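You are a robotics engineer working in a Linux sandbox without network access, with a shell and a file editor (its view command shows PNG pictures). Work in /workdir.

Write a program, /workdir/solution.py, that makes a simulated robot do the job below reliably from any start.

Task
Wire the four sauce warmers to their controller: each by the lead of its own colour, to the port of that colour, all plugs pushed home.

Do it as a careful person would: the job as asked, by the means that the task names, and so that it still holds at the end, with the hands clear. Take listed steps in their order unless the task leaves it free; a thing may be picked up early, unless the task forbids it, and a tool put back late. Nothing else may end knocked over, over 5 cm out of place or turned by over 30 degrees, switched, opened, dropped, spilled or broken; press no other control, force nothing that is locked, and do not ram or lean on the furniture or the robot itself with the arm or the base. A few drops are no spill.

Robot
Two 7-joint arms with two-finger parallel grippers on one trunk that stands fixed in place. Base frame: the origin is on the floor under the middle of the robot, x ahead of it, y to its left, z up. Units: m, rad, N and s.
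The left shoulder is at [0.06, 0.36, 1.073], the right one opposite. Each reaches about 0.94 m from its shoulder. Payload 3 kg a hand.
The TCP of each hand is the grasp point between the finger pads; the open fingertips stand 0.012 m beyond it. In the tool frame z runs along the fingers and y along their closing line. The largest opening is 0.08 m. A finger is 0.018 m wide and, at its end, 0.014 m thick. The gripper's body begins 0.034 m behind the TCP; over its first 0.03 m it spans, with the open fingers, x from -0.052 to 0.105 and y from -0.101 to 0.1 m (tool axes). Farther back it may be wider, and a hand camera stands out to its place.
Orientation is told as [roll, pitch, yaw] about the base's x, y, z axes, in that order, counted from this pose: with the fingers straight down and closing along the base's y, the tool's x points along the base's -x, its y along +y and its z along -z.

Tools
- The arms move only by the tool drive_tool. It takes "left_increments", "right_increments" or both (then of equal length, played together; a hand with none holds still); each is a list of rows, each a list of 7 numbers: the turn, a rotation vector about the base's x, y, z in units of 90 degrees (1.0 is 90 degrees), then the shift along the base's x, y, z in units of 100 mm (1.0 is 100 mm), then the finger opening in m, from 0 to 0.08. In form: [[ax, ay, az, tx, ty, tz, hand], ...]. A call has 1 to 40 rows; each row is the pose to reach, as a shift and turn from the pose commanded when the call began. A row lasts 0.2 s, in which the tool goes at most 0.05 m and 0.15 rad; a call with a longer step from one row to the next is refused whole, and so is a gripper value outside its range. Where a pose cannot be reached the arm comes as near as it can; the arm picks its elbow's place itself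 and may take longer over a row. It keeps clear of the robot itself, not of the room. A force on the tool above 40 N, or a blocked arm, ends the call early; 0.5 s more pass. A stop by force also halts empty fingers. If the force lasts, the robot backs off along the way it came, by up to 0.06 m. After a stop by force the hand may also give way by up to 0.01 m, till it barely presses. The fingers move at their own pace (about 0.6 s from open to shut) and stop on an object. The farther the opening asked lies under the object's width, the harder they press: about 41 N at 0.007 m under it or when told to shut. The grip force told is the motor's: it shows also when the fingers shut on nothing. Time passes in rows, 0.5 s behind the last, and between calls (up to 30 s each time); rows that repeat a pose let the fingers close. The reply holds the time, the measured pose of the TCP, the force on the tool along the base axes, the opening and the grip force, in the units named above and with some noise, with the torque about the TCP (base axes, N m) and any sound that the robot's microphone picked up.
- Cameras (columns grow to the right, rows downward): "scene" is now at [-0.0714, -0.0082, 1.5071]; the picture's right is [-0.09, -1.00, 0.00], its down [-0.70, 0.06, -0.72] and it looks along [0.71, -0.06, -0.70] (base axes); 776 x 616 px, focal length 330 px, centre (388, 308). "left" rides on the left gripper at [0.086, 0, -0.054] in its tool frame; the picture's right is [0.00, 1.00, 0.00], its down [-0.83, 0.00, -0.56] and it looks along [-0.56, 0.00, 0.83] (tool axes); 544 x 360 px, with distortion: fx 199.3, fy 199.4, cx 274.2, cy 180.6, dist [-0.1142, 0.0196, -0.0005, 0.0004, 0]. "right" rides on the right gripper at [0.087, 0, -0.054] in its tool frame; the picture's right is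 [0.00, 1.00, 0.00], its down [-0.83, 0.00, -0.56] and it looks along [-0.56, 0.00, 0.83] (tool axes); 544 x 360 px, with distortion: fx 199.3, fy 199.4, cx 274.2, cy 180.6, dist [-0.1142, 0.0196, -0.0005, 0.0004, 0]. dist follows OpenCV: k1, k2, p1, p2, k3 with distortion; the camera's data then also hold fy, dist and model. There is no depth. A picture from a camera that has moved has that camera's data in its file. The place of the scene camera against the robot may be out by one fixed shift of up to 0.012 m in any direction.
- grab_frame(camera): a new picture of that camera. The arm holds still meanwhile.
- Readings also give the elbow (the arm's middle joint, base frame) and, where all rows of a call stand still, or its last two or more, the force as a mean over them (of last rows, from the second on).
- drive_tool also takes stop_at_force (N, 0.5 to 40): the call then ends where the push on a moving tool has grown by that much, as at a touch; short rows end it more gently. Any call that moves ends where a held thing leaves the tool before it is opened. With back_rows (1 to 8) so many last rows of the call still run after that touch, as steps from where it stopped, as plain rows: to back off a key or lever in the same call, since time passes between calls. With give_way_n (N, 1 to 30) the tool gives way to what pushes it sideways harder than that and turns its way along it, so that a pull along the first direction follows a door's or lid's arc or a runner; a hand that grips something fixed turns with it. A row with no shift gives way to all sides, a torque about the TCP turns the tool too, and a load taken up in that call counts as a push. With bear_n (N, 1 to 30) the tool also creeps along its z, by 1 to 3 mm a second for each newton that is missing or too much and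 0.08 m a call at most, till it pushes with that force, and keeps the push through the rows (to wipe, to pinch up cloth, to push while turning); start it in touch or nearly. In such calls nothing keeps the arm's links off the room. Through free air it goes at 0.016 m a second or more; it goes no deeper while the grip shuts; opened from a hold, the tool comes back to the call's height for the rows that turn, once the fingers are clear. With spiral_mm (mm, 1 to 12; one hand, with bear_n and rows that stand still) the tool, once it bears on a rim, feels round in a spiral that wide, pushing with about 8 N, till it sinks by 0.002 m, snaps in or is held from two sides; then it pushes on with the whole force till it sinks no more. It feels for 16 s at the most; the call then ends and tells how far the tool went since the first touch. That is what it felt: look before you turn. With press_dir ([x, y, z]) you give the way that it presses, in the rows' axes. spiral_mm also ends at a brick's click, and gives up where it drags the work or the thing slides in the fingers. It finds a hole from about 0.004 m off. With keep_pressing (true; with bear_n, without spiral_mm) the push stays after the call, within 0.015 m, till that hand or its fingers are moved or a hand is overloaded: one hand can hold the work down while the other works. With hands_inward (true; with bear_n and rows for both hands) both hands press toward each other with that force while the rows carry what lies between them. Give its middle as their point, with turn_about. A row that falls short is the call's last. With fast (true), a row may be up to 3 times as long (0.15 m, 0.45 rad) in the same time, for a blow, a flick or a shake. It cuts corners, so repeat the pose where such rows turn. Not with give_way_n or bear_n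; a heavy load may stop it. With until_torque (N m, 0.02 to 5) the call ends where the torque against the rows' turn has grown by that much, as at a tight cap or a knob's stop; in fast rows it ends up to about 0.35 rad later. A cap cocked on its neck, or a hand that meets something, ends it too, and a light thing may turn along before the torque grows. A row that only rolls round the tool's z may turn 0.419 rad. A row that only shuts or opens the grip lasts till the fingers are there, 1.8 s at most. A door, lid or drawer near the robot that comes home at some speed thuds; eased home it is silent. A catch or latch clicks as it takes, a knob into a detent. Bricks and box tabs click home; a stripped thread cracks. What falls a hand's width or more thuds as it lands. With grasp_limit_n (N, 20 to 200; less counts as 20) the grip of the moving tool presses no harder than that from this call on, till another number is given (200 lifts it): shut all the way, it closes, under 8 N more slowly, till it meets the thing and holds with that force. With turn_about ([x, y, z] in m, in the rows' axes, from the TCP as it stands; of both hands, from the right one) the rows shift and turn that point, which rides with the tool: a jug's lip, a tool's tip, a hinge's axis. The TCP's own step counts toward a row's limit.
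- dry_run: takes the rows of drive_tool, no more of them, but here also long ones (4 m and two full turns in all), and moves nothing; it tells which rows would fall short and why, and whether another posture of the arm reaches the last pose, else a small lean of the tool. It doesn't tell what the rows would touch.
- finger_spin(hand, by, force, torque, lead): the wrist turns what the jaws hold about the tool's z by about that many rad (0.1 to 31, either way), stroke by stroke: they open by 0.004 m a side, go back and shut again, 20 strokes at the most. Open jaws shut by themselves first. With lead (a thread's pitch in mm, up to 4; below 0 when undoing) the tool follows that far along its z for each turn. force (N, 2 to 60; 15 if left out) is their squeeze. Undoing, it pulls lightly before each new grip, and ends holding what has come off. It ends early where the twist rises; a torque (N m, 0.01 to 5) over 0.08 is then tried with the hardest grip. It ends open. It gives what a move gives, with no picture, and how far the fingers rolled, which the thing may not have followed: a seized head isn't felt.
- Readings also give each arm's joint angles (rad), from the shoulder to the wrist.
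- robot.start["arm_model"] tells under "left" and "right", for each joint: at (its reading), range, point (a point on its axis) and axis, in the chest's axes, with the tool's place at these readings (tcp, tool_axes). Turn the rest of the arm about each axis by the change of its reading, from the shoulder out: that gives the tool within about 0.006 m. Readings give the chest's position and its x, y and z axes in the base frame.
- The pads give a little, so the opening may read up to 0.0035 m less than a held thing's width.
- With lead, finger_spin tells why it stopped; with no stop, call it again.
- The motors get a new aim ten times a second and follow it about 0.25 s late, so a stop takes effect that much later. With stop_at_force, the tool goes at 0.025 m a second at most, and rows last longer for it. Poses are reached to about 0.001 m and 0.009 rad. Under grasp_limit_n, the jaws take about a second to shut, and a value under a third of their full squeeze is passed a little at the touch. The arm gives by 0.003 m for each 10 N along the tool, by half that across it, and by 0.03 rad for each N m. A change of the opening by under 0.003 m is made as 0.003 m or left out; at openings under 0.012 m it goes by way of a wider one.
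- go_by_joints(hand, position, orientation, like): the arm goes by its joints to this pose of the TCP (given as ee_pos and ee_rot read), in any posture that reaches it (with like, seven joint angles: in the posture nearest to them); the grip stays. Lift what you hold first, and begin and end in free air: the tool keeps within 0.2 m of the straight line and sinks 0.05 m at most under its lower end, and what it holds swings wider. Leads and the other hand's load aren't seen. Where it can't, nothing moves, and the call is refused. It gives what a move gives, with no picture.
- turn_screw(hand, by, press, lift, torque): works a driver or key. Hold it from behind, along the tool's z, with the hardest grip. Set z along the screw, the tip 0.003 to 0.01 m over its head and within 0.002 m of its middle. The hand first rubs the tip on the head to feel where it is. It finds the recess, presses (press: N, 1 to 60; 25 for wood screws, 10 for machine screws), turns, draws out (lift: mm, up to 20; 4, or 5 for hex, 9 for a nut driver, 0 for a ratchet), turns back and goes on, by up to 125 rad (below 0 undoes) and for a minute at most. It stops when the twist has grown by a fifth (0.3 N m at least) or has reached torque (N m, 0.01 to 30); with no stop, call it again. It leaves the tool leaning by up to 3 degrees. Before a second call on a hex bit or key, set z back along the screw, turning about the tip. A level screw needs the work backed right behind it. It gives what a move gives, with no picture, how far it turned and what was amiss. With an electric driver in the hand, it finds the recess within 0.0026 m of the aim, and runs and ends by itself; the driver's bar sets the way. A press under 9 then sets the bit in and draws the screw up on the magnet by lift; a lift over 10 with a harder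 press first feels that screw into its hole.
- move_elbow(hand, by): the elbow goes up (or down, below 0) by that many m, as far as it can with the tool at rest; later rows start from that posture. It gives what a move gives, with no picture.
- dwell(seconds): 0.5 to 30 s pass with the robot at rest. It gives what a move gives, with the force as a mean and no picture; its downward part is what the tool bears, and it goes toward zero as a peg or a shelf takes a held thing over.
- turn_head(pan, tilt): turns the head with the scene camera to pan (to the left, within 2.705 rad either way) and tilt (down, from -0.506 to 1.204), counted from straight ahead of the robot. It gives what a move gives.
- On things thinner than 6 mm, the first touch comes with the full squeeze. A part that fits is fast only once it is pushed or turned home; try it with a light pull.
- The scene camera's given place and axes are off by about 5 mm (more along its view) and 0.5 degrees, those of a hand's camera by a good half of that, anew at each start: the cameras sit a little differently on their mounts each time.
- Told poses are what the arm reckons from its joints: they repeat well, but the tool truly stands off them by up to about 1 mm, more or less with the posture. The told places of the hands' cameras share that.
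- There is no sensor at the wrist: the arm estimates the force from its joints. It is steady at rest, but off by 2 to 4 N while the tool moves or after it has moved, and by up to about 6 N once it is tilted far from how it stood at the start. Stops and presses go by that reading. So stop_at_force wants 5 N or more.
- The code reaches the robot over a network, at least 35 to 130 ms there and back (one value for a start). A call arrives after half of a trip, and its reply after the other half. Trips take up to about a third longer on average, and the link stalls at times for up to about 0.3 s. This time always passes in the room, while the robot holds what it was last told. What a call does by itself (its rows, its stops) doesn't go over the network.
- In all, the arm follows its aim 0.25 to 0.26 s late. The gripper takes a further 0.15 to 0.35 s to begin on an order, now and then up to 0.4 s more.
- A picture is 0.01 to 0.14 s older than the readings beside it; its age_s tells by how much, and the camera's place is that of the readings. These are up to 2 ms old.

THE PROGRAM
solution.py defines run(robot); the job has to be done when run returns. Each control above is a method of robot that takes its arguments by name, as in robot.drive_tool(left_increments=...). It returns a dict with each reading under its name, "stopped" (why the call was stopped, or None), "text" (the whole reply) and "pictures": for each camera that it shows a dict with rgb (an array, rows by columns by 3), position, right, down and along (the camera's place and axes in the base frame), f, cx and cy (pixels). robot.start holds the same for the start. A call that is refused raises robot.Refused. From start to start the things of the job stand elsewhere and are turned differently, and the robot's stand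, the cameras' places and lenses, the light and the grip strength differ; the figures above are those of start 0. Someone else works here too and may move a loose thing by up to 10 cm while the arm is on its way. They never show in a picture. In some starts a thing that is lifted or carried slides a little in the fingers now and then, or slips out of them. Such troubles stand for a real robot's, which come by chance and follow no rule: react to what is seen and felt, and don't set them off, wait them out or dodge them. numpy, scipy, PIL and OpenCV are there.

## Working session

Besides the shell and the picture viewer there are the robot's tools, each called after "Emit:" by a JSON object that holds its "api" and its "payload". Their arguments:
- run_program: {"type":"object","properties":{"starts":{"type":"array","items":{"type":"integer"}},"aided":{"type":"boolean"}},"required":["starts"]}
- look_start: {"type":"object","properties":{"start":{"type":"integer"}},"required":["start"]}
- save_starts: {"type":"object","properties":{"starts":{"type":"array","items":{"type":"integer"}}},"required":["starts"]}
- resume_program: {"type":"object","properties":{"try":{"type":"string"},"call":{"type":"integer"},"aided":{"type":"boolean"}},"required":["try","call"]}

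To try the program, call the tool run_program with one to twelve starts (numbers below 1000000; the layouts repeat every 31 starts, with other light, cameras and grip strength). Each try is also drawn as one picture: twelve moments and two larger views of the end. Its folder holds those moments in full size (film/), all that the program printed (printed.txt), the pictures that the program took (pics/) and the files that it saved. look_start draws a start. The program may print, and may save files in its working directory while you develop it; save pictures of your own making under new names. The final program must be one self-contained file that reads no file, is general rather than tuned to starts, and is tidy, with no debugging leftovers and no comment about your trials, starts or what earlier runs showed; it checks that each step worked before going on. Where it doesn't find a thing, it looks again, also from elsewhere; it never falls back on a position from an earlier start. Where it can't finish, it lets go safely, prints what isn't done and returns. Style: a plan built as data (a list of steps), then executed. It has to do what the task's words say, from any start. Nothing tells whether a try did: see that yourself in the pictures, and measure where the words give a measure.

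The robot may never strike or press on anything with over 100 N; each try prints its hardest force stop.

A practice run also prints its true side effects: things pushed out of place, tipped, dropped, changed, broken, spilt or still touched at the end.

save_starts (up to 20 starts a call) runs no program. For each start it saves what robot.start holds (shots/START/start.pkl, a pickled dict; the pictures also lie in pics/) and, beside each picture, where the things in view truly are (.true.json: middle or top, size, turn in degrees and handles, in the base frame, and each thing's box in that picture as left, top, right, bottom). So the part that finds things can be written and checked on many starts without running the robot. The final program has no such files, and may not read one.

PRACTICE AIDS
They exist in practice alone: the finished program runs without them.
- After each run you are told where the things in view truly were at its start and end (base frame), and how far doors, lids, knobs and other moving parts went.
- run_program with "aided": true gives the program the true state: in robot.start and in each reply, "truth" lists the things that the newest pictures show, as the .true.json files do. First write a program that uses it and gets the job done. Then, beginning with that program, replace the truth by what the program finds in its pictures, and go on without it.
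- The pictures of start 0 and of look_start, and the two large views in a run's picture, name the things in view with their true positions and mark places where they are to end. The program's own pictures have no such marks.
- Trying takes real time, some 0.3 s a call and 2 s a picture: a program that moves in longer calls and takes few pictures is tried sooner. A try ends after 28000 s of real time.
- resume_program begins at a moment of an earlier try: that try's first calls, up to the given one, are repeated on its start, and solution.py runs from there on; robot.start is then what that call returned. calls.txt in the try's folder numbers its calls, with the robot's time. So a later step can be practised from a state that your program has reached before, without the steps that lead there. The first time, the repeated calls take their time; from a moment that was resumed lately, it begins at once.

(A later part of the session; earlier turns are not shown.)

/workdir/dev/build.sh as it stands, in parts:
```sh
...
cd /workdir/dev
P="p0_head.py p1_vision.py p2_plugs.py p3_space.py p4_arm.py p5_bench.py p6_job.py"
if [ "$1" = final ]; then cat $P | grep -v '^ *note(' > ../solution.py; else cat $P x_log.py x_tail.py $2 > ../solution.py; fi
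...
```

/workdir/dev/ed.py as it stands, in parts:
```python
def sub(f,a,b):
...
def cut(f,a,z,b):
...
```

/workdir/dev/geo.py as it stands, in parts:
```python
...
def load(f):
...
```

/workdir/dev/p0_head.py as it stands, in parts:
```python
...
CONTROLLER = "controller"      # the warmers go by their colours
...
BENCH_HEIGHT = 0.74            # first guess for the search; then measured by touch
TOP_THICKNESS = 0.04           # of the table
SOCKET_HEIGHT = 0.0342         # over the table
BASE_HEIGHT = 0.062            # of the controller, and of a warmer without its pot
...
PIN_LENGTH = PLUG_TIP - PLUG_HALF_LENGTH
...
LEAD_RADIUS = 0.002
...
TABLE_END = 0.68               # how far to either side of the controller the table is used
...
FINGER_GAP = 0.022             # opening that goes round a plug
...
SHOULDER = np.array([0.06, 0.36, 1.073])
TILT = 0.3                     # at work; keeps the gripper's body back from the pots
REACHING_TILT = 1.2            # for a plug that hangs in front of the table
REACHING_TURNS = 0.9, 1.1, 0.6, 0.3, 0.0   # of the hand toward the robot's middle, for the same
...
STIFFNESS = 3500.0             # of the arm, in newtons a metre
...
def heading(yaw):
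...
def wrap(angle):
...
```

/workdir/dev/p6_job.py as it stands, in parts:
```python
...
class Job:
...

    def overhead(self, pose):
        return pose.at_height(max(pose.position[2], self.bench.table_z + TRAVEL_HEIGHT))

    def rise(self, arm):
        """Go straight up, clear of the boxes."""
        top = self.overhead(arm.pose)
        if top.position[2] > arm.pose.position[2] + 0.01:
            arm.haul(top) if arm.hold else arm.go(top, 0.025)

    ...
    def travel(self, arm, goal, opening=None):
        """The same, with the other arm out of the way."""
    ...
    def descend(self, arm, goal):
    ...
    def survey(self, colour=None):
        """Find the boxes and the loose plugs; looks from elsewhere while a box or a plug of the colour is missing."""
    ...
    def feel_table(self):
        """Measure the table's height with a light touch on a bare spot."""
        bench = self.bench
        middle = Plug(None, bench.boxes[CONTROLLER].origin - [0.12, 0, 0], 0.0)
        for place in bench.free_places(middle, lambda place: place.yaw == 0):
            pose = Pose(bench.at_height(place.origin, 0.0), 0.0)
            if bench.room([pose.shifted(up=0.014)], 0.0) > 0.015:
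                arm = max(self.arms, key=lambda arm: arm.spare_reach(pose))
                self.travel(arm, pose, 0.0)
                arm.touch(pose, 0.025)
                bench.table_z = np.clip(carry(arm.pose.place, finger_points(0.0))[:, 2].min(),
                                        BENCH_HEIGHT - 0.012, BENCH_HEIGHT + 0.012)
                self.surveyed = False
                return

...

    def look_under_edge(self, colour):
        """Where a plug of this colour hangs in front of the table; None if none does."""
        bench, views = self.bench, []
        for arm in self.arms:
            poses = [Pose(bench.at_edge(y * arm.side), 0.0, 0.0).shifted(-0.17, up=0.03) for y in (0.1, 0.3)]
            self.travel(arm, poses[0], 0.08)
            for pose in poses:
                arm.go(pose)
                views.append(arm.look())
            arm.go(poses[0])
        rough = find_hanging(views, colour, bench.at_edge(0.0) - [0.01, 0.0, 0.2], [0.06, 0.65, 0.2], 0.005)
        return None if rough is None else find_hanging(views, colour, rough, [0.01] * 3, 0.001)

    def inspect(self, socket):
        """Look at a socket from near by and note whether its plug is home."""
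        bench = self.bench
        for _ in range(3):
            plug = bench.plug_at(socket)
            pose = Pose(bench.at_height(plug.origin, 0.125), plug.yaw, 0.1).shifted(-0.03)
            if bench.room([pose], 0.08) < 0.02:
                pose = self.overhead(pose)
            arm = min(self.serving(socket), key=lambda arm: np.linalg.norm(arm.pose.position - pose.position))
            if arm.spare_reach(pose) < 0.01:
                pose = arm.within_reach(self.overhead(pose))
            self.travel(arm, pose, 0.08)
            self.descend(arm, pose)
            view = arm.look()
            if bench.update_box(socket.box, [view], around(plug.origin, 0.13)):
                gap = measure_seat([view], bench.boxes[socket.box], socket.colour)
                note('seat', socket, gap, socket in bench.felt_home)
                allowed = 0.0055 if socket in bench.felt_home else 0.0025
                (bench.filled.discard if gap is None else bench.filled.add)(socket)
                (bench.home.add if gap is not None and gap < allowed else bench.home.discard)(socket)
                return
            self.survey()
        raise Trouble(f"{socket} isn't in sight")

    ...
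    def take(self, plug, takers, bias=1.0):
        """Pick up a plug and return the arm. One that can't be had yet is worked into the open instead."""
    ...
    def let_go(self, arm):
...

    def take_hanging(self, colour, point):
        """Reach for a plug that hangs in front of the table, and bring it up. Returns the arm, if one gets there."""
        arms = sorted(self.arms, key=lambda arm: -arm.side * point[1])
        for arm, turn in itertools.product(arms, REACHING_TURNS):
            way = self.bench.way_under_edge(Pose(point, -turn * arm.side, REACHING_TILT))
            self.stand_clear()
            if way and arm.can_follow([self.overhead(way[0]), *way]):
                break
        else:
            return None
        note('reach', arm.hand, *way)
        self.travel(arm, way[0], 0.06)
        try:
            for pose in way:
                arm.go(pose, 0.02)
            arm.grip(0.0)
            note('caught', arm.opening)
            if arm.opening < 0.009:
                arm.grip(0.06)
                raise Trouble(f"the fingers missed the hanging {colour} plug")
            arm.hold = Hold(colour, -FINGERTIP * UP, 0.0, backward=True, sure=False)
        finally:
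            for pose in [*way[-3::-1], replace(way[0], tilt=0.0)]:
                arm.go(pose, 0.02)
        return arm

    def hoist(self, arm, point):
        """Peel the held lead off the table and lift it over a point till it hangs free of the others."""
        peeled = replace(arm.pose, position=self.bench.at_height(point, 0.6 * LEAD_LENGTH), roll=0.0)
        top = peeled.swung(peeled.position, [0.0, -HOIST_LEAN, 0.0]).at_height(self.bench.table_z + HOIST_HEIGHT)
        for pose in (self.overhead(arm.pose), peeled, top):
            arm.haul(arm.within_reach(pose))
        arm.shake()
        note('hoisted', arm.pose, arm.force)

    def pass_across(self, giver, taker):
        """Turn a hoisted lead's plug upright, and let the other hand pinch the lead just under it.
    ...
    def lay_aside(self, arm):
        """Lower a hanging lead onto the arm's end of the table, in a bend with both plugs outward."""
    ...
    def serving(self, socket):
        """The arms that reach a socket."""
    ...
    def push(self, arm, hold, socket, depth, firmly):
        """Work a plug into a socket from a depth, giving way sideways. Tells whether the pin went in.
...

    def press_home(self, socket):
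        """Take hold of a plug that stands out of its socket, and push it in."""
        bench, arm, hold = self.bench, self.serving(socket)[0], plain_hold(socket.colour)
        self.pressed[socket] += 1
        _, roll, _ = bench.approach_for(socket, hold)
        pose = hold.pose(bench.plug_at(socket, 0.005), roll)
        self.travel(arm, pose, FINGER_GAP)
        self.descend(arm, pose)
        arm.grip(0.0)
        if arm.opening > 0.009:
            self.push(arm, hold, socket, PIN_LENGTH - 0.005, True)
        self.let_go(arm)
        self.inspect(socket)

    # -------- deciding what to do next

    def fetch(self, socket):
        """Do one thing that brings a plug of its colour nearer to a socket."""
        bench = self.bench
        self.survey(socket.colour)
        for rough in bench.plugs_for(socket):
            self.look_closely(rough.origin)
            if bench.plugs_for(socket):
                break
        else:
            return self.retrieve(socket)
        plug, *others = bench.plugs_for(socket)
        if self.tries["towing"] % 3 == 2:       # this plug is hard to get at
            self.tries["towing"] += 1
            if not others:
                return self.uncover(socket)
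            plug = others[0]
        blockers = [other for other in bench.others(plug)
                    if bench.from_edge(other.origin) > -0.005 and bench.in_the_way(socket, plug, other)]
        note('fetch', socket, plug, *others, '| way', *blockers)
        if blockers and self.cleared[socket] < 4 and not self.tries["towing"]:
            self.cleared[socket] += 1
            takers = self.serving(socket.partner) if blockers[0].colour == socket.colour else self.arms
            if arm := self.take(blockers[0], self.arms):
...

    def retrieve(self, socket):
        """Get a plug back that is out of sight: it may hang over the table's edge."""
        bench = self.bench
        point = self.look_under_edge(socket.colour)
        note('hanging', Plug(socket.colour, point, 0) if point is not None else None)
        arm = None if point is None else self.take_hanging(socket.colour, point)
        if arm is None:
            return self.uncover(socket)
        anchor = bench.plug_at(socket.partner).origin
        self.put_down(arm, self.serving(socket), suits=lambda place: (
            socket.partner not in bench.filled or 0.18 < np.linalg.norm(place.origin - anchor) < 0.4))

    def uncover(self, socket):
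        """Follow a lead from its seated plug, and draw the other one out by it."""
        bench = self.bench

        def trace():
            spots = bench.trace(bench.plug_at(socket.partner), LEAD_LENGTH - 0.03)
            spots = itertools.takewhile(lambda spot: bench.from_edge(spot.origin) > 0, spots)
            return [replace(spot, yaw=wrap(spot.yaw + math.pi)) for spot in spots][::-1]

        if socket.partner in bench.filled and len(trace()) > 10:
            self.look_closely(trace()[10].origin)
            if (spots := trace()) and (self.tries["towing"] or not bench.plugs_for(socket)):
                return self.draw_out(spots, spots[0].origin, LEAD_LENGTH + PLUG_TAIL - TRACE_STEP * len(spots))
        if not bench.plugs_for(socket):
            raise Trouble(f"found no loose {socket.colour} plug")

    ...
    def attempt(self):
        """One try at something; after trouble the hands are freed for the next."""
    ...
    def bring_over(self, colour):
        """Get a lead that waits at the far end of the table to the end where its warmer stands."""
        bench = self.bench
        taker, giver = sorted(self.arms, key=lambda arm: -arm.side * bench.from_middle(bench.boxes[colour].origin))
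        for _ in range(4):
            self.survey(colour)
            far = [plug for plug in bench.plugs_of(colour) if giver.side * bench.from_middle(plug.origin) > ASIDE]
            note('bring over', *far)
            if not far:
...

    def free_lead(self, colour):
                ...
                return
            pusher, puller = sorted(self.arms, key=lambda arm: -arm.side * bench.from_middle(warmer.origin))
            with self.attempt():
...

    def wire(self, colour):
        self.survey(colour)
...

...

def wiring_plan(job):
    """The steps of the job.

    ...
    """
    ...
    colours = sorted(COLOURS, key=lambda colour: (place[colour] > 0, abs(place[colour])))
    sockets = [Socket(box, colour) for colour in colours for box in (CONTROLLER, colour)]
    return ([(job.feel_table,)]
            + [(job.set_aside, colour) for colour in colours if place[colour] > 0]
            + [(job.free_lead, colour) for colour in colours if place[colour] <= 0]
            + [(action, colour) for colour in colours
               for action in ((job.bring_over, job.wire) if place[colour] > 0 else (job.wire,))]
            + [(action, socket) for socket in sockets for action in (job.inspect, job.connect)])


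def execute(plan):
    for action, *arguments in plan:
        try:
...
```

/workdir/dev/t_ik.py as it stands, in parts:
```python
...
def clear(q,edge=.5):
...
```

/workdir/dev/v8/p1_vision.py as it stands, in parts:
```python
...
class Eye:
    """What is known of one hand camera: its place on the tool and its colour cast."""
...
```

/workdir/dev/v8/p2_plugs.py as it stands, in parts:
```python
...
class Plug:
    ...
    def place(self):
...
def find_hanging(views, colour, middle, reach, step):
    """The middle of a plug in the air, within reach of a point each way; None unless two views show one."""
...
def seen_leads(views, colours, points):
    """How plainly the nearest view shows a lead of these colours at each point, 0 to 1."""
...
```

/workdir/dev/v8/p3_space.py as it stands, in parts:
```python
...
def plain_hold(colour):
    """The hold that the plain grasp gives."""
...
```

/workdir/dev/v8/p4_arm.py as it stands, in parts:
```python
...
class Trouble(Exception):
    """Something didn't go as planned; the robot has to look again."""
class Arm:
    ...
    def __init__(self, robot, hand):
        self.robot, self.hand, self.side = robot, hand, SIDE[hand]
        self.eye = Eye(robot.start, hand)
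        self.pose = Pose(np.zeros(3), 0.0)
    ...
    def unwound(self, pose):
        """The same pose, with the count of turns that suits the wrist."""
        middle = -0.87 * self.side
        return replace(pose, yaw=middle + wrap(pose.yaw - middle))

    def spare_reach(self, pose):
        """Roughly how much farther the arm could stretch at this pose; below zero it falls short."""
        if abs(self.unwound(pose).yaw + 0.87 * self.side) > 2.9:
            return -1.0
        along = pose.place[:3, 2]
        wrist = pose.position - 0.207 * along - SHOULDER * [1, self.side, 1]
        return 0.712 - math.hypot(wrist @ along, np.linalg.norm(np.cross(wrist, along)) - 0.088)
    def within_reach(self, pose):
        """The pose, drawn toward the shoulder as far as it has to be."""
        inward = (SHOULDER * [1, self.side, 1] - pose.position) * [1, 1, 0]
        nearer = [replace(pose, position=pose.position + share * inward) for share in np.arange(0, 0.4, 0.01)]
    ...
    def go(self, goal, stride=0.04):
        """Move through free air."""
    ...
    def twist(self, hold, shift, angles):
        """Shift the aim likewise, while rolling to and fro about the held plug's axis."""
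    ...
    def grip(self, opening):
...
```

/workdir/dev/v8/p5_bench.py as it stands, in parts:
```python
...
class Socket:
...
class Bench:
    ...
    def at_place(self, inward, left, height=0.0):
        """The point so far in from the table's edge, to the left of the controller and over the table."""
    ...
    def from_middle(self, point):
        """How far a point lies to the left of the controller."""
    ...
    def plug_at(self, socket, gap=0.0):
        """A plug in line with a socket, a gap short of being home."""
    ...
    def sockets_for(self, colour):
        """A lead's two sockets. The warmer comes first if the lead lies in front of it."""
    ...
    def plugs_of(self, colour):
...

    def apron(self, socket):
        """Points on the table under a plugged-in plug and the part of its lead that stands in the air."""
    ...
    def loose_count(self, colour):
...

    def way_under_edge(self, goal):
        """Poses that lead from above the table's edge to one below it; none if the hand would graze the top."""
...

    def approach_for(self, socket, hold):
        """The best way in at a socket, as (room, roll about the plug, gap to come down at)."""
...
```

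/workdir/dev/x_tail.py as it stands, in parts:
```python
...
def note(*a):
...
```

```bash
cd /workdir/dev; cat p2_plugs.py; grep -n "^def \|^class " p1_vision.py
```

```text
# ---------------------------------------------------------------- plugs

@dataclass
class Plug:
    """A plug. Its origin is the middle of its body; x points along the pin."""
    colour: str
    origin: np.ndarray
    yaw: float
    pitch: float = 0.0

    @property
    def place(self):
        return place_of([*self.origin, self.yaw, self.pitch])


def plug_outline(view, place, colour):
    """Those edges of a plug's rounded body that bound it in a view."""
    half = np.array([PLUG_HALF_LENGTH, PLUG_HALF_WIDTH, PLUG_HALF_WIDTH]) - PLUG_ROUNDING
    camera = carry(np.linalg.inv(place), view.camera[:3, 3])
    lead = grid(np.linspace(-0.04, -PLUG_HALF_LENGTH, 14), [0], [0]) - camera
    edges = Edges()
    for axis, signs in itertools.product(range(3), grid([1, -1], [1, -1])):
        corner = np.insert(signs, axis, 0)
        if np.sum((corner * camera > half)[corner != 0]) != 1:
            continue
        along = np.eye(3)[axis]
        for share in np.linspace(-0.9, 0.9, 9 if axis == 0 else 5):
            point = half * (corner + share * along)
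            ray = (point - camera) / np.linalg.norm(point - camera)
            out = np.cross(along, ray)
            out *= np.sign(out @ corner) / np.linalg.norm(out)
            if np.linalg.norm(np.cross(lead, ray), axis=1).min() > 0.0022:
                edges.add(point + PLUG_ROUNDING * out, along, -out, colour)
    return edges


def fit_plug(views, plug, doubt, reaches=(4, 3, 2), masked=True):
    """Refine a plug on its outline. Returns it and the share of the outline that agrees."""
    state, agreeing = fit_edges(views, lambda view, place: plug_outline(view, place, plug.colour),
                                [*plug.origin, plug.yaw, plug.pitch], doubt, reaches, 18, masked)
    return Plug(plug.colour, state[:3], *state[3:]), agreeing


def plug_pattern(colour):
    """A body of the colour, wider than a lead, with the lead going on at one end only."""
    def points(xs, ys):
        return colour, grid(xs, ys, [PLUG_HALF_WIDTH])

    body = [points([-0.01, -0.003, 0.003, 0.01], [y]) for y in (-0.0045, 0.0, 0.0045)]
    beside = colour, grid([-0.02, -0.007, 0.007, 0.02], [-0.014, 0.014], [PLUG_HALF_WIDTH])

    def score(right, middle, left, off_body, tail, nose):
        filled = np.minimum(np.minimum(right, left), middle)
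        return filled * (0.8 + 0.4 * (tail - nose)) - 0.6 * off_body

    return body + [beside, points([-0.019, -0.023, -0.027], [0.0]), points([0.019, 0.023, 0.027], [0.0])], score


def lead_end(view, plug):
    """Above zero where the picture shows the lead at the plug's tail, below where at its pin."""
    shown = []
    for way in (-1, 1):
        fan = grid(way * np.array([0.020, 0.023, 0.026, 0.030, 0.035, 0.04]), np.linspace(-1, 1, 7), [0.0])
        fan[:, 1] *= 0.35 * (np.abs(fan[:, 0]) - 0.016)
        fan[:, 2] = -0.1 * (np.abs(fan[:, 0]) - 0.02)
        value, _ = view.look_up(plug.colour + " lead", carry(plug.place, fan))
        shown.append(value.reshape(-1, 7).max(1).mean())
    return shown[0] - shown[1]


def find_plugs(views, colour, area, table_z):
    """The plugs of a colour that lie on the table in an area, the surest first."""
    groups, score = plug_pattern(colour)
    matches = match_on_table(views, groups, score, area, 0.002, np.radians(np.arange(0, 360, 15)), table_z)
    fits = []
    for match, place, yaw in peaks(*matches, 0.008, 0.4, 8):
        rough = Plug(colour, place + PLUG_HALF_WIDTH * UP, yaw)
        seeing = [view for view in views if view.look_up(colour, rough.origin[None])[1][0]]
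        if seeing:
            view = min(seeing, key=lambda view: np.linalg.norm(view.camera[:3, 3] - place))
            plug, agreeing = fit_plug([view], rough, [0.005, 0.005, 0.0003, 0.3, 0.01])
            if lead_end(view, plug) < 0:
                plug = replace(plug, yaw=wrap(plug.yaw + math.pi))
            if agreeing > 0.5:
                fits.append((match + agreeing, plug))
    found = []
    for _, plug in sorted(fits, key=lambda fit: -fit[0]):
        if all(distance_from_plug(other, plug.origin) > 0.004 for other in found):
            found.append(plug)
    return found


def find_hanging(views, colour, middle, reach, step):
    """The middle of a plug in the air, within reach of a point each way; None unless two views show one."""
    ways = [np.arange(-way, way, step) for way in reach]
    points = (middle + grid(*ways)).reshape(-1, len(ways[2]), 3)
    shown = []
    for view in views:
        blur = 0.005 * view.picture["f"] / np.linalg.norm((view.camera[:3, 3] - middle)[::2])
        shown.append(sample(cv2.GaussianBlur(view.maps[colour] * view.clear, (0, 0), blur), view.project(points)).ravel())
    second = np.sort(shown, axis=0)[-2]
    best = np.argmax(second + np.mean(shown, axis=0))
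    note('   hang', second[best], np.array(shown)[:, best] * 100)
    return points.reshape(-1, 3)[best] if second[best] > 0.35 else None


def measure_rear(view, hold):
    """How much higher than thought a held plug's rear is; None if it isn't seen there.

    The rear is wide down to its lower edge, and the lead below it is thin.
    """
    view = view.seen_from(Pose(np.zeros(3), 0.0, hold.tilt).place)
    heights = np.arange(0.016, -0.02, -FINE_STEP)
    rear = grid([-PLUG_HALF_LENGTH], np.arange(-0.009, 0.0091, 0.0005), heights) + hold.offset
    width = 0.0005 * view.look_up(hold.colour, rear)[0].reshape(-1, len(heights)).sum(0)
    body = ramp(width, 0.0075, 0.0115)
    score, row = max((body[row - 24:row].mean() - 0.5 * body[row:row + 12].mean(), row)
                     for row in range(24, len(heights) - 12))
    edge = heights[row - 8] - FINE_STEP * body[row - 8:row + 8].sum()
    return edge + PLUG_HALF_WIDTH - PLUG_ROUNDING if score > 0.7 else None


def measure_front(view, hold):
    """The same for its front, whose upper edge shows against the grey plate round a socket."""
    view = view.seen_from(Pose(np.zeros(3), 0.0, hold.tilt).place)
    heights = np.arange(-0.004, 0.018, FINE_STEP)
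    front = grid([PLUG_HALF_LENGTH], np.linspace(-0.004, 0.004, 9), heights) + hold.offset
    tint = (view.chroma @ COLOURS[hold.colour] / np.linalg.norm(COLOURS[hold.colour])).astype(np.float32)
    tint = sample(tint, view.project(front)).reshape(-1, len(heights)).mean(0)
    _, row = max((tint[row - 8:row].mean() - 2.5 * tint[row:row + 8].mean(), row) for row in range(8, len(heights) - 8))
    return heights[row] - PLUG_HALF_WIDTH - 0.0015


def measure_seat(views, box, colour):
    """How far the plug of a colour stands out of its socket on a box; None if there is none."""
    views = [view.seen_from(np.linalg.inv(box.place) @ view.tool) for view in views]
    y = box.offsets()[box.colours.index(colour)]
    fits = [fit_plug(views, Plug(colour, np.array([-PLUG_HALF_LENGTH - gap, y, 0.0]), 0.0),
                     [0.003, 0.0007, 0.0003, 0.04, 0.04], (3, 2)) for gap in (0.0, 0.004, 0.008)]
    plug, agreeing = max(fits, key=lambda fit: fit[1])
    return -plug.origin[0] - PLUG_HALF_LENGTH if agreeing > 0.5 else None


def seen_leads(views, colours, points):
    """How plainly the nearest view shows a lead of these colours at each point, 0 to 1."""
    shown = np.zeros(points.shape[:-1])
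    middle = points.reshape(-1, 3).mean(0)
    for view in sorted(views, key=lambda view: -np.linalg.norm(view.camera[:3, 3] - middle)):
        pixels = view.project(points)
        value = np.max([sample(view.maps[colour + " lead"], pixels) for colour in colours], axis=0)
        shown = np.where(sample(view.clear, pixels) > 0.99, value, shown)
    return shown


def trace_lead(views, plug, length, table_z):
    """Follow a lead from a plug's tail. Returns spots on it, each heading back to the plug."""
    ahead = np.arange(0.002, 0.03, 0.002)
    point = plug.origin - PLUG_TAIL * heading(plug.yaw)
    yaw, spots, lost = plug.yaw, [], 0
    while len(spots) * TRACE_STEP < length and lost < 7:
        point[2] = max(table_z + LEAD_RADIUS, point[2] - 0.35 * TRACE_STEP)
        turns, bends = grid(np.linspace(-0.4, 0.4, 9), np.linspace(-36, 36, 9)).T
        yaws = yaw + turns[:, None] + bends[:, None] * ahead
        arcs = point - 0.002 * np.cumsum(np.stack([np.cos(yaws), np.sin(yaws), 0 * yaws], -1), axis=1)
        shown = seen_leads(views, [plug.colour], arcs)
        best = np.argmax(shown.mean(1) - 0.25 * np.abs(turns) - 0.002 * np.abs(bends))
        point, yaw = arcs[best, 1], yaws[best, 1]
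        lost = 0 if shown[best, 1] > 0.3 else lost + 1
        spots.append(Plug(plug.colour, point.copy(), yaw))
    return spots[:len(spots) - lost]


def find_table_edge(views, table_z):
    """Two points on the near edge of the table, which is lighter than the floor."""
    def contrast(ends):
        line = np.linspace([ends[0], -0.35, table_z], [ends[1], 0.35, table_z], 60)
        steps = []
        for view in views:
            (top, on), (floor, off) = (view.look_up("light", line + [x, 0, 0]) for x in (0.004, -0.004))
            steps.extend(np.clip(top - floor, -0.3, 0.3)[on & off])
        return np.sum(steps)

    guesses = grid(np.arange(0.42, 0.62, 0.004), np.arange(-0.04, 0.041, 0.005)) @ [[1, 1], [-1, 1]]
    right, left = max(guesses, key=contrast)
    return np.array([right, -0.35, table_z]), np.array([left, 0.35, table_z])
3:def picture_frame(picture):
8:class Eye:
18:def sample(image, pixels):
24:class View:
107:def measure_cast(view, table_z):
119:class Edges:
138:def trace_edges(view, edges, place, reach, camera=None, masked=True):
168:def place_of(state):
173:def fit_edges(views, model, start, doubt, reaches, expected, masked=True):
209:def pad_edges(opening):
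220:def find_pad_shift(view, edges, part):
233:def calibrate_mount(views):
267:def match_on_table(views, groups, score, area, step, yaws, table_z):
301:def peaks(best, best_yaw, places, spacing, least, count):
311:def around(point, radius):
318:class Box:
364:def face_points(ys, zs):
368:def warmer_pattern(colour):
385:def controller_pattern():
399:def read_port_colours(views, box):
410:def fit_box(views, box, reaches=(4, 3, 2), height_doubt=0.003):
418:def find_boxes(views, name, area, table_z):
```

```bash
cd /workdir; awk '/^  #41[89] /,/^  #44[2] /' runs/051_start86/log.txt | cut -c1-300 | sed -E 's/out of reach, approached as far as the arm can//; s/\(1 is at the shoulder\)//g'
```

```text
  #418 pic 73 left
bring over @418 p73
STEP wire red @418 p73
  #419 [951.7 2s] r7 [0.4695, -0.4205, 1.0115] [0.005, -0.002, 0.0] F [0.3, -0.1, -0.5] op 0.0799   
  #420 [954.9 2s] l13 [0.7198, 0.6978, 0.9115] [-0.002, 0.004, 0.0] F [0.6, -0.3, -1.1] op 0.0799   
  #421 pic 74 left
fetch the red port red[691.6 700.  747.3] y135 p0.0 red[645.6 556.8 747.3] y153 p-0.1 | way @421 p74
  #422 dry [] 0.7s
take red[691.6 700.  747.3] y135 p0.0 0.5506 left G(a0 u0.22 t0.30 r0.00 c1 e0) @422 p74
  #423 [960.4 3s] l20 [0.7011, 0.6982, 0.9105] [-0.003, -0.206, -2.553] F [0.9, 1.5, -1.6] op 0.0267   
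  #424 [963.7 2s] l9 [0.6944, 0.6988, 0.91] [0.003, -0.295, 2.627] F [1.0, 1.6, -0.2] op 0.0267   
  #425 [969.0 4s] l20 [0.6941, 0.6986, 0.8327] [-0.003, -0.3, 2.595] F [0.5, 2.3, -0.2] op 0.0267 {'stop_at_force': 8.0}  
  #426 [970.2 1s] l10 [0.6931, 0.7004, 0.8254] [-0.003, -0.3, 2.594] F [0.4, 1.1, 0.0] op 0.0267 {'stop_at_force': 8.0}  ['left hand : row 3 (row 3: joint 7 at its end ; short by 0.005 m and 0.0 rad)']
TROUBLE the left arm fell short @426 p74
  #427 [972.9 2s] r7 [0.6005, -0.2015, 0.9818] [-0.007, 0.002, 0.001] F [-2.0, -0.7, -2.8] op 0.0799   
  #428 pic 75 right
  #429 [974.0 1s] l4 [0.6921, 0.7023, 0.8581] [-0.003, -0.3, 2.602] F [0.4, -0.3, -1.5] op 0.0267   ['left hand : row 2 (row 2: joint 7 at its end ; short by 0.01 m and 0.0 rad)']
TROUBLE the left arm fell short @429 p75
  #430 [975.5 1s] r1 [0.5998, -0.1985, 0.98] [0.004, 0.002, 0.003] F [1.1, -0.6, 0.2] op 0.0799   
  #431 pic 76 right
  #432 [976.5 1s] l3 [0.6913, 0.7033, 0.8764] [-0.005, -0.299, 2.607] F [1.0, 1.4, -1.1] op 0.0267   ['left hand : row 2 (row 2: joint 7 at its end ; short by 0.017 m and 0.0 rad)']
TROUBLE the left arm fell short @432 p76
  #433 [977.4 1s] r1 [0.5996, -0.1999, 0.981] [-0.004, -0.005, -0.005] F [-2.3, 1.2, 0.9] op 0.0799   
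  #434 pic 77 right
  #435 [978.2 1s] l2 [0.6912, 0.7031, 0.8901] [-0.005, -0.299, 2.607] F [0.5, 1.5, -2.7] op 0.0267   ['left hand : row 1 (row 1: joint 7 at its end ; short by 0.003 m and 0.0 rad)']
TROUBLE the left arm fell short @435 p77
  #436 [979.0 1s] r1 [0.6009, -0.2004, 0.9806] [-0.004, -0.004, 0.006] F [0.4, -0.1, 0.2] op 0.0799   
  #437 pic 78 right
  #438 [979.9 1s] l1 [0.6899, 0.7043, 0.9015] [-0.009, -0.291, 2.618] F [1.2, 1.0, -0.9] op 0.0267   ['left hand : row 1 (row 1: joint 7 at its end ; short by 0.009 m and 0.0 rad)']
TROUBLE the left arm fell short @438 p78
  #439 [980.6 1s] r1 [0.6001, -0.1995, 0.9805] [0.005, 0.005, -0.005] F [0.0, -0.4, -0.3] op 0.0799   
  #440 pic 79 right
  #441 [985.3 3s] l20 [0.6277, 0.3567, 0.9565] [0.002, -0.096, -1.14] F [0.7, 1.5, -2.1] op 0.0799   
  #442 [987.6 2s] l9 [0.6004, 0.1997, 0.9812] [-0.002, -0.002, 0.003] F [0.4, 0.3, -0.9] op 0.0799   
```

```bash
cd /workdir/dev; cat > t_j7.py <<'EOF'
import pickle,glob,math,numpy as np
for hand,side in (('left',1),('right',-1)):
    R=[]
    for f in glob.glob('/workdir/runs/051_start8[0-9]/p*_%s.pkl'%hand):
        d=pickle.load(open(f,'rb')); p=d[hand+'_ee_pos']; r=d[hand+'_ee_rot']; q=d[hand+'_joint angles']
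        if p[2]<.86:
            m=-.87*side; yaw=m+(r[2]-m+math.pi)%(2*math.pi)-math.pi
            R.append([q[6],yaw,math.atan2(p[1]-.36*side,p[0]-.06),r[0],r[1]])
    R=np.array(R); X=np.c_[np.ones(len(R)),R[:,1:3]]
    c=np.linalg.lstsq(X,R[:,0],rcond=None)[0]; e=R[:,0]-X@c
    print(hand,len(R),c.round(2),e.std().round(2),np.abs(e).max().round(2),'q7 range',R[:,0].min(),R[:,0].max(),pickle.load(open('/workdir/shots/0/start.pkl','rb'))['arm_model'][hand]['range'][6])
    i=np.argsort(R[:,0]); print(np.c_[R[i[:3]],e[i[:3]]].round(2)); print(np.c_[R[i[-3:]],e[i[-3:]]].round(2))
EOF
python3 t_j7.py
```

```text
left 185 [ 0.18  1.   -0.72] 0.43 1.06 q7 range -3.594 2.086 [-3.64774, 2.07694]
[[-3.59 -3.59  0.5  -0.   -0.3   0.19]
 [-3.54 -3.72  0.46  0.   -0.3   0.34]
 [-3.44 -3.61  0.48  0.   -0.3   0.34]]
[[ 2.08  1.61  0.21 -0.   -0.31  0.42]
 [ 2.08  1.54  0.05  0.01 -0.3   0.39]
 [ 2.09  1.77  0.19  0.   -0.3   0.26]]
right 103 [ 0.27 -1.03  1.01] 0.32 0.72 q7 range -2.808 2.037 [-3.64774, 2.07694]
[[-2.81  2.96  0.44 -0.01 -0.3  -0.48]
 [-1.81  2.15  0.66  0.   -0.3  -0.53]
 [-1.79  1.6   0.31  0.   -0.3  -0.72]]
[[ 2.02 -0.96  0.57 -0.   -0.3   0.19]
 [ 2.02 -1.9  -0.44  0.   -0.3   0.25]
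 [ 2.04 -0.97  0.52 -0.   -0.3   0.24]]
```

```bash
cd /workdir/dev; PYTHONPATH=. python3 - <<'EOF'
from ed import *
# hanging plugs: start over instead of reaching under the edge
cut('p2_plugs.py','def find_hanging(','def measure_rear','')
cut('p5_bench.py','    def way_under_edge(','    def approach_for','')
sub('p5_bench.py','''    def apron(self, socket):''','''    def hanging_point(self, colour):
        """Where a lead runs over the table's edge to a plug that hangs there; None if it doesn't."""
        points = np.array([self.at_place(0.01, left, LEAD_RADIUS) for left in np.arange(-TABLE_END, TABLE_END, 0.001)])
        points = points[seen_leads(self.views, [colour], points) > 0.6]
        crosses_once = len(points) and np.ptp(points[:, 1]) < 0.04
        return points.mean(0) if crosses_once and len(self.plugs_of(colour)) < self.loose_count(colour) else None

    def apron(self, socket):''')
cut('p6_job.py','    def look_under_edge(','    def inspect(','')
cut('p6_job.py','    def take_hanging(','    def hoist(','')
cut('p6_job.py','    def retrieve(','    def uncover(','')
cut('p6_job.py','    def press_home(','    # -------- deciding','''    def grip_seated(self, arm, socket, gap):
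        """Shut the fingers on the plug in a socket, which stands out by about a gap. Returns the hold, if any."""
        hold = plain_hold(socket.colour)
        _, roll, _ = self.bench.approach_for(socket, hold)
        pose = hold.pose(self.bench.plug_at(socket, gap), roll)
        self.travel(arm, pose, FINGER_GAP)
        self.descend(arm, pose)
        arm.grip(0.0)
        return hold if arm.opening > hold.least_opening else None

    def press_home(self, socket):
        """Take hold of a plug that stands out of its socket, and push it in."""
        arm = self.serving(socket)[0]
        self.pressed[socket] += 1
        if hold := self.grip_seated(arm, socket, 0.005):
            self.push(arm, hold, socket, PIN_LENGTH - 0.005, True)
        self.let_go(arm)
        self.inspect(socket)

    def unplug(self, arm, socket):
        """Twist a plug out of its socket again, with less force than would shift the box."""
        bench = self.bench
        if hold := self.grip_seated(arm, socket, 0.0):
            out, twists = -heading(bench.plug_at(socket).yaw), self.twists(arm, hold, socket)
            start, idle = arm.pose.position, arm.force
            for _ in range(20):
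                arm.twist(hold, out * np.clip((10.0 + (arm.force - idle) @ out) / STIFFNESS, 0.0, 0.002), twists)
                if (arm.pose.position - start) @ out > PIN_LENGTH + 0.006:
                    arm.hold = hold
                    for sockets in (bench.filled, bench.felt_home, bench.home):
                        sockets.discard(socket)
                    return
        self.let_go(arm)
        self.inspect(socket)
        raise Trouble(f"the plug doesn't come out of {socket}")

''')
sub('p6_job.py','''        bench = self.bench
        self.survey(socket.colour)
        for rough in''','''        bench = self.bench
        for rough in''')
sub('p6_job.py','return self.retrieve(socket)','return self.uncover(socket)')
cut('p6_job.py','    def wire(self, colour):','def wiring_plan','''    def start_over(self, colour):
        """Take a lead by a plug that can be had, out of its socket if need be, and lay it aside anew."""
        bench, arm = self.bench, self.arm_beside(colour)
        self.survey(colour)
        seated, point = [socket for socket in bench.filled if socket.colour == colour], bench.hanging_point(colour)
        note('start over', *seated, point)
        if seated:
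            holder = arm if arm in self.serving(seated[0]) else self.serving(seated[0])[0]
            self.unplug(holder, seated[0])
        elif bench.plugs_of(colour):
            holder = self.take(bench.plugs_of(colour)[0], [arm])
        else:
            raise Trouble(f"found no {colour} plug")
        if holder:
            inward, over = (0.11, holder.pose.position) if point is None else (-0.03, point)
            self.hoist(holder, bench.at_place(inward, bench.from_middle(over)))
            self.lay_aside(arm if holder is arm else self.pass_across(holder, arm))

    def connect(self, socket):
        """Get a plug of its colour home in a socket."""
        bench = self.bench
        self.tries.clear()
        for _ in range(12):
            if socket in bench.home or socket in bench.filled and self.pressed[socket] >= 3:
                return
            if socket not in bench.filled:
                self.survey(socket.colour)
                if bench.hanging_point(socket.colour) is not None:
                    raise Trouble(f"a {socket.colour} plug hangs over the table's edge")
            with self.attempt():
                self.press_home(socket) if socket in bench.filled else self.fetch(socket)
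        if socket not in bench.filled:
            raise Trouble(f"no plug went into {socket}")

    def wire(self, colour):
        """Get both plugs of a lead home. If one of them can't be had, begin again."""
        for again in range(4):
            with self.attempt():
                if again:
                    self.start_over(colour)
                    self.surveyed = False
                if self.bench.loose_count(colour) == 2:
                    self.survey(colour)
                for socket in self.bench.sockets_for(colour):
                    self.connect(socket)
                return
        raise Trouble(f"the {colour} lead isn't wired")


''')
cut('p6_job.py','    sockets = [Socket(box, colour) for colour in colours for box','def execute','''    return ([(job.feel_table,)]
            + [(job.set_aside, colour) for colour in colours if place[colour] > 0]
            + [(job.free_lead, colour) for colour in colours if place[colour] <= 0]
            + [(action, colour) for colour in colours
               for action in ((job.bring_over, job.wire) if place[colour] > 0 else (job.wire,))]
            + [(job.inspect, Socket(box, colour)) for colour in colours for box in (CONTROLLER, colour)]
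            + [(job.wire, colour) for colour in colours])


''')
sub('p6_job.py','''        taker, giver = sorted(self.arms, key=lambda arm: -arm.side * bench.from_middle(bench.boxes[colour].origin))
''','''        taker, giver = self.arms_from(bench.boxes[colour])
''')
sub('p6_job.py','''sorted(self.arms, key=lambda arm: -arm.side * bench.from_middle(warmer.origin))''','self.arms_from(warmer)')
sub('p6_job.py','bench, arm = self.bench, self.arm_beside(colour)','bench, (arm, _) = self.bench, self.arms_from(self.bench.boxes[colour])')
sub('p6_job.py','''    def overhead(self, pose):''','''    def arms_from(self, warmer):
        """The arm on a warmer's side, and the other one."""
        return sorted(self.arms, key=lambda arm: -arm.side * self.bench.from_middle(warmer.origin))

    def overhead(self, pose):''')
sub('p6_job.py','arm.go(top, 0.025)','arm.go(arm.eased(top), 0.025)')
sub('p4_arm.py','''        middle = -0.87 * self.side
        return replace(pose, yaw=middle + wrap(pose.yaw - middle))
''','''        return replace(pose, yaw=self.easy_yaw + wrap(pose.yaw - self.easy_yaw))

    def winding(self, pose):
        """Roughly how far the wrist is turned from the middle of its range at this pose."""
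        ahead, left, _ = pose.position - self.shoulder
        return self.unwound(pose).yaw - self.easy_yaw - 0.5 * math.atan2(left, ahead)

    def eased(self, pose):
        """The pose, turned back a little if the wrist is near the end of its range."""
        winding = self.winding(pose)
        return replace(pose, yaw=pose.yaw - winding + np.clip(winding, -2.75, 2.75))
''')
sub('p4_arm.py','if abs(self.unwound(pose).yaw + 0.87 * self.side) > 2.9:','if abs(self.winding(pose)) > 2.9:')
sub('p4_arm.py','- 0.207 * along - SHOULDER * [1, self.side, 1]','- 0.207 * along - self.shoulder')
sub('p4_arm.py','(SHOULDER * [1, self.side, 1] - pose.position)','(self.shoulder - pose.position)')
sub('p4_arm.py','''        self.eye = Eye(''','''        self.shoulder, self.easy_yaw = SHOULDER * [1, self.side, 1], EASY_YAW * self.side
        self.eye = Eye(''')
cut('p0_head.py','REACHING_TILT =','TWIST =','')
sub('p0_head.py','TILT = 0.3 ','EASY_YAW = -0.87               # of the left hand, with its wrist in the middle of its range\nTILT = 0.3 ')
cut('p0_head.py','TOP_THICKNESS','SOCKET_HEIGHT','')
EOF
grep -n "backward\|sure" p*.py | cut -c1-150; ./build.sh dev; cd ..; dev/notes.sh 051_start84 | sed -n '/STEP bring_over yellow/,/STEP bring_over red/p' | head -60
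```

```text
p0_head.py:26:BENCH_HEIGHT = 0.74            # first guess for the search; then measured by touch
p0_head.py:44:FINE_STEP = 0.00025            # between the points at which a held plug is measured
p1_vision.py:107:def measure_cast(view, table_z):
p1_vision.py:419:    """What looks like the controller or the warmer of a colour in an area, the surest first."""
p2_plugs.py:74:    """The plugs of a colour that lie on the table in an area, the surest first."""
p2_plugs.py:95:def measure_rear(view, hold):
p2_plugs.py:111:def measure_front(view, hold):
p2_plugs.py:122:def measure_seat(views, box, colour):
p3_space.py:148:    def backward(self):
p3_space.py:172:    backward: bool = False      # the pin points at the camera
p3_space.py:173:    sure: bool = True           # the plug can't have moved since it was last seen
p3_space.py:178:        yaw = plug.yaw + math.pi * self.backward
p3_space.py:184:        return Plug(self.colour, origin, pose.yaw + math.pi * self.backward)
p5_bench.py:250:        options = [(cost + penalties[grasp.kind] + abs(math.sin(grasp.turn)) + grasp.backward * (0.3 if grasp.entry else 1)
p5_bench.py:301:    def exposure(self, plug, course=()):
p5_bench.py:330:        costs = [(effort(place) + self.exposure(place, course), place) for place in itertools.islice(places, 2000)]
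p5_bench.py:346:                cost = self.exposure(plug) + self.clutter(plug) if drawn > 0.035 else 2 - 5 * drawn
p6_job.py:103:            arm.eye.cast = measure_cast(arm.look(), self.bench.table_z)
p6_job.py:130:        """Measure the table's height with a light touch on a bare spot."""
p6_job.py:168:                gap = measure_seat([view], bench.boxes[socket.box], socket.colour)
p6_job.py:243:        arm.hold = Hold(plug.colour, offset * [1, 0, 1], grasp.tilt, grasp.backward, sure=not grasp.entry)
p6_job.py:278:                note('put', place, bench.exposure(place, course), bench.clutter(place))
p6_job.py:342:        if giver.hold.backward or not all(arm.can_follow(way, 0.08) for arm, way in ways.items()):
p6_job.py:438:        if hold.backward or not hold.sure or arm not in self.serving(socket):
p6_job.py:471:        rear, front = measure_rear(view, hold), measure_front(view, hold)
2338 solution.py
STEP bring_over yellow @346 p63
bring over @351 p65
STEP wire yellow @351 p65
fetch the yellow port yellow[583 606 746] y274 yellow[677 625 746] y101 | way yellow[677 625 746] y101 @354 p66
take yellow[677 625 746] y101 0.1604 left G(a0 u0.00 t0.30 r0.00 c1 e0) @355 p66
put yellow[597. 113 746] y86 0.0115 0.0000 @362 p67
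fetch the yellow port yellow[583 109. 746] y24 yellow[575 464 746] y65 | way @377 p70
take yellow[583 109. 746] y24 0.0399 left G(a0 u0.00 t0.30 r0.00 c1 e0) @378 p70
on edge 0.0171 0.3500 @385 p71
opening 0.0000 @388 p71
TROUBLE the fingers didn't shut on the yellow plug @389 p71
fetch the yellow port yellow[582 111 746] y21 yellow[575 464 746] y66 | way @397 p74
take yellow[582 111 746] y21 1.7400 left G(a0 u0.00 t0.30 r0.00 c1 e-24) @398 p74
on edge 0.0171 0.3500 @406 p75
put yellow[597. 98 746] y29 0.0000 0.0000 @410 p75
fetch the yellow port yellow[600 93 746] y25 yellow[574 464 746] y59 | way @423 p78
take yellow[600 93 746] y25 0.1413 left G(a0 u0.00 t0.30 r0.00 c1 e0) @424 p78
on edge 0.0171 0.3500 @431 p79
opening 0.0000 @434 p79
TROUBLE the fingers didn't shut on the yellow plug @435 p79
fetch the yellow port yellow[599 93 746] y24 yellow[574 463 746] y59 | way @443 p82
take yellow[599 93 746] y24 1.7400 left G(a0 u0.00 t0.30 r0.00 c1 e-24) @444 p82
on edge 0.0171 0.3500 @452 p83
opening 0.0000 @455 p83
TROUBLE the fingers didn't shut on the yellow plug @456 p83
fetch the yellow port yellow[598 93 746] y22 yellow[574 465 746] y60 | way @464 p86
take yellow[598 93 746] y22 2.1114 left G(a0 u0.00 t0.30 r0.00 c1 e0) @465 p86
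on edge 0.0171 0.3500 @472 p87
opening 0.0000 @475 p87
TROUBLE the fingers didn't shut on the yellow plug @476 p87
fetch the yellow port yellow[597 94 746] y21 yellow[574 464 746] y60 | way @484 p90
take yellow[597 94 746] y21 3.7400 left G(a0 u0.00 t0.30 r0.00 c1 e-24) @485 p90
on edge 0.0168 0.3500 @493 p91
opening 0.0000 @496 p91
TROUBLE the fingers didn't shut on the yellow plug @497 p91
fetch the yellow port yellow[597 94 746] y19 yellow[574 464 746] y60 | way @505 p94
take yellow[597 94 746] y19 4.1252 left G(a0 u0.00 t0.30 r0.00 c1 e0) @506 p94
tow 1.1035 left P[551. 87. 751.] y-21 t0.00 r0.00 5 P[611. 191. 766.] y-21 t0.00 r0.00 @507 p94
pinched 0.0027 [550 87 753] @513 p94
fetch the yellow port yellow[659 183 746] y1 yellow[575 463 746] y60 | way yellow[575 463 746] y60 @526 p97
take yellow[659 183 746] y1 0.0000 left G(a0 u0.00 t0.30 r0.00 c1 e0) @527 p97
seat the yellow port 0.0010 True @557 p101
fetch the yellow warmer yellow[574. 463 746] y71 | way @565 p104
take yellow[574. 463 746] y71 0.3126 left G(a0 u0.00 t0.30 r0.00 c1 e0) @566 p104
seat the yellow warmer 0.0010 True @595 p108
STEP bring_over red @595 p108
```

```bash
cd /workdir; awk '/^  #378 /,/^  #390 /' runs/051_start84/log.txt | cut -c1-260 | sed -E 's/the commanded pose is now the measured one//g'; awk '/^  #403 /,/^  #410 /' runs/051_start84/log.txt | cut -c1-200; cat dev/t_pics.py; cd dev; python3 t_pics.py 051_start84:70,71
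```

```text
  #378 dry [] 0.8s
take yellow[583.8 109.  746.7] y24 p0.0 0.0399 left G(a0 u0.00 t0.30 r0.00 c1 e0) @378 p70
  #379 [843.5 1s] l4 [0.5811, 0.1075, 0.91] [-0.009, -0.3, 0.419] F [-0.4, -0.8, 1.3] op 0.0216   
  #380 [848.1 3s] l20 [0.5816, 0.1083, 0.8314] [0.002, -0.296, 0.417] F [-0.3, -0.4, 1.5] op 0.0216 {'stop_at_force': 8.0}  
  #381 [850.6 2s] l10 [0.5816, 0.1076, 0.7953] [0.002, -0.299, 0.415] F [0.0, -0.1, 1.1] op 0.0216 {'stop_at_force': 8.0}  
  #382 pic 71 left
hover yellow[581.9 109.3 751. ] y21 p-4.8 0.8028 @382 p71
      err [-1.1 -1.7  2. ]
  #383 [851.8 1s] l2 [0.5792, 0.1085, 0.7829] [-0.004, -0.305, 0.375] F [1.1, -0.3, 1.0] op 0.0216   
  #384 [853.8 1s] l7 [0.5791, 0.1083, 0.7579] [0.002, -0.296, 0.375] F [-1.0, 0.0, 0.6] op 0.0216 {'stop_at_force': 8.0}  
  #385 [855.2 2s] l2 [0.5792, 0.1084, 0.7578] [0.002, -0.296, 0.375] F [-1.0, 0.0, 0.5] op 0.0171   
on edge 0.0171 0.3500 @385 p71
  #386 [856.7 2s] l2 [0.5792, 0.1084, 0.7578] [0.002, -0.296, 0.375] F [-0.9, 0.1, 0.5] op 0.0219   
  #387 [857.9 1s] l3 [0.5787, 0.1014, 0.7663] [0.371, -0.279, 0.265] F [0.4, 0.2, 1.1] op 0.0219 {'stop_at_force': 8.0}  
  #388 [859.2 2s] l2 [0.5793, 0.0982, 0.7701] [0.369, -0.281, 0.263] F [0.9, -1.5, 0.5] op 0.0  stopped in row 2 (left hand): the force on the tool passed its limit at 40 N (the readings are from after the stop);  ['st
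opening 0.0000 @388 p71
  #389 [860.5 3s] l2 [0.5793, 0.099, 0.77] [0.369, -0.281, 0.263] F [0.8, -0.9, 0.1] op 0.0219   ['stops so far: 1, the hardest at 40 N']
TROUBLE the fingers didn't shut on the yellow plug @389 p71
  #390 [862.3 2s] l6 [0.5787, 0.0987, 0.9101] [0.366, -0.281, 0.264] F [0.1, -0.3, 1.4] op 0.0219   ['stops so far: 1, the hardest at 40 N']
  #403 [883.9 1s] l2 [0.5563, 0.1022, 0.7968] [0.0, -0.297, 0.366] F [-1.0, 0.0, 0.5] op 0.0222 {'stop_at_force': 10.0}  ['stops so far: 1, the hardest at 40 N']
  #404 [886.5 2s] l10 [0.5563, 0.1008, 0.7566] [0.0, -0.297, 0.366] F [1.2, 0.9, 1.2] op 0.0222 {'stop_at_force': 8.0}  ['stops so far: 1, the hardest at 40 N']
  #405 [888.4 2s] l7 [0.5782, 0.1095, 0.758] [0.0, -0.297, 0.365] F [-0.8, 0.3, 2.4] op 0.0222 {'stop_at_force': 8.0}  ['stops so far: 1, the hardest at 40 N']
  #406 [889.8 2s] l2 [0.5781, 0.1096, 0.7579] [-0.003, -0.304, 0.367] F [-0.8, -0.2, 2.6] op 0.0171   ['stops so far: 1, the hardest at 40 N']
on edge 0.0171 0.3500 @406 p75
  #407 [891.2 1s] l2 [0.5781, 0.1096, 0.7579] [-0.003, -0.304, 0.367] F [-0.8, -0.2, 2.7] op 0.0219   ['stops so far: 1, the hardest at 40 N']
  #408 [892.4 1s] l3 [0.5783, 0.104, 0.7648] [0.368, -0.277, 0.258] F [-1.5, -0.5, 1.9] op 0.0219 {'stop_at_force': 8.0}  ['stops so far: 1, the hardest at 40 N']
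  #409 [893.7 3s] l2 [0.5782, 0.1036, 0.7645] [0.367, -0.278, 0.258] F [-1.5, -0.6, 1.9] op 0.0117   ['stops so far: 1, the hardest at 40 N']
hold [  5.2   0.  -17. ] 0.0117 @409 p75
  #410 [895.2 4s] l3 [0.5562, 0.1022, 0.7676] [-0.005, -0.298, 0.368] F [0.6, -0.4, -0.1] op 0.0117 {'stop_at_force': 10.0}  ['stops so far: 1, the hardest at 40 N']
from t_common import *
O=[];L=[]
for a in sys.argv[1:]:
    run,ns=a.split(':')
    for n in ns.split(','):
        d=rd(glob.glob(f'/workdir/runs/{run}/p{int(n):03d}_*')[0]); O.append(d['pictures'][d['cam']]['rgb']); L.append(run[4:]+' '+n)
mont(O,3,'/workdir/dev/a.png',L)
```

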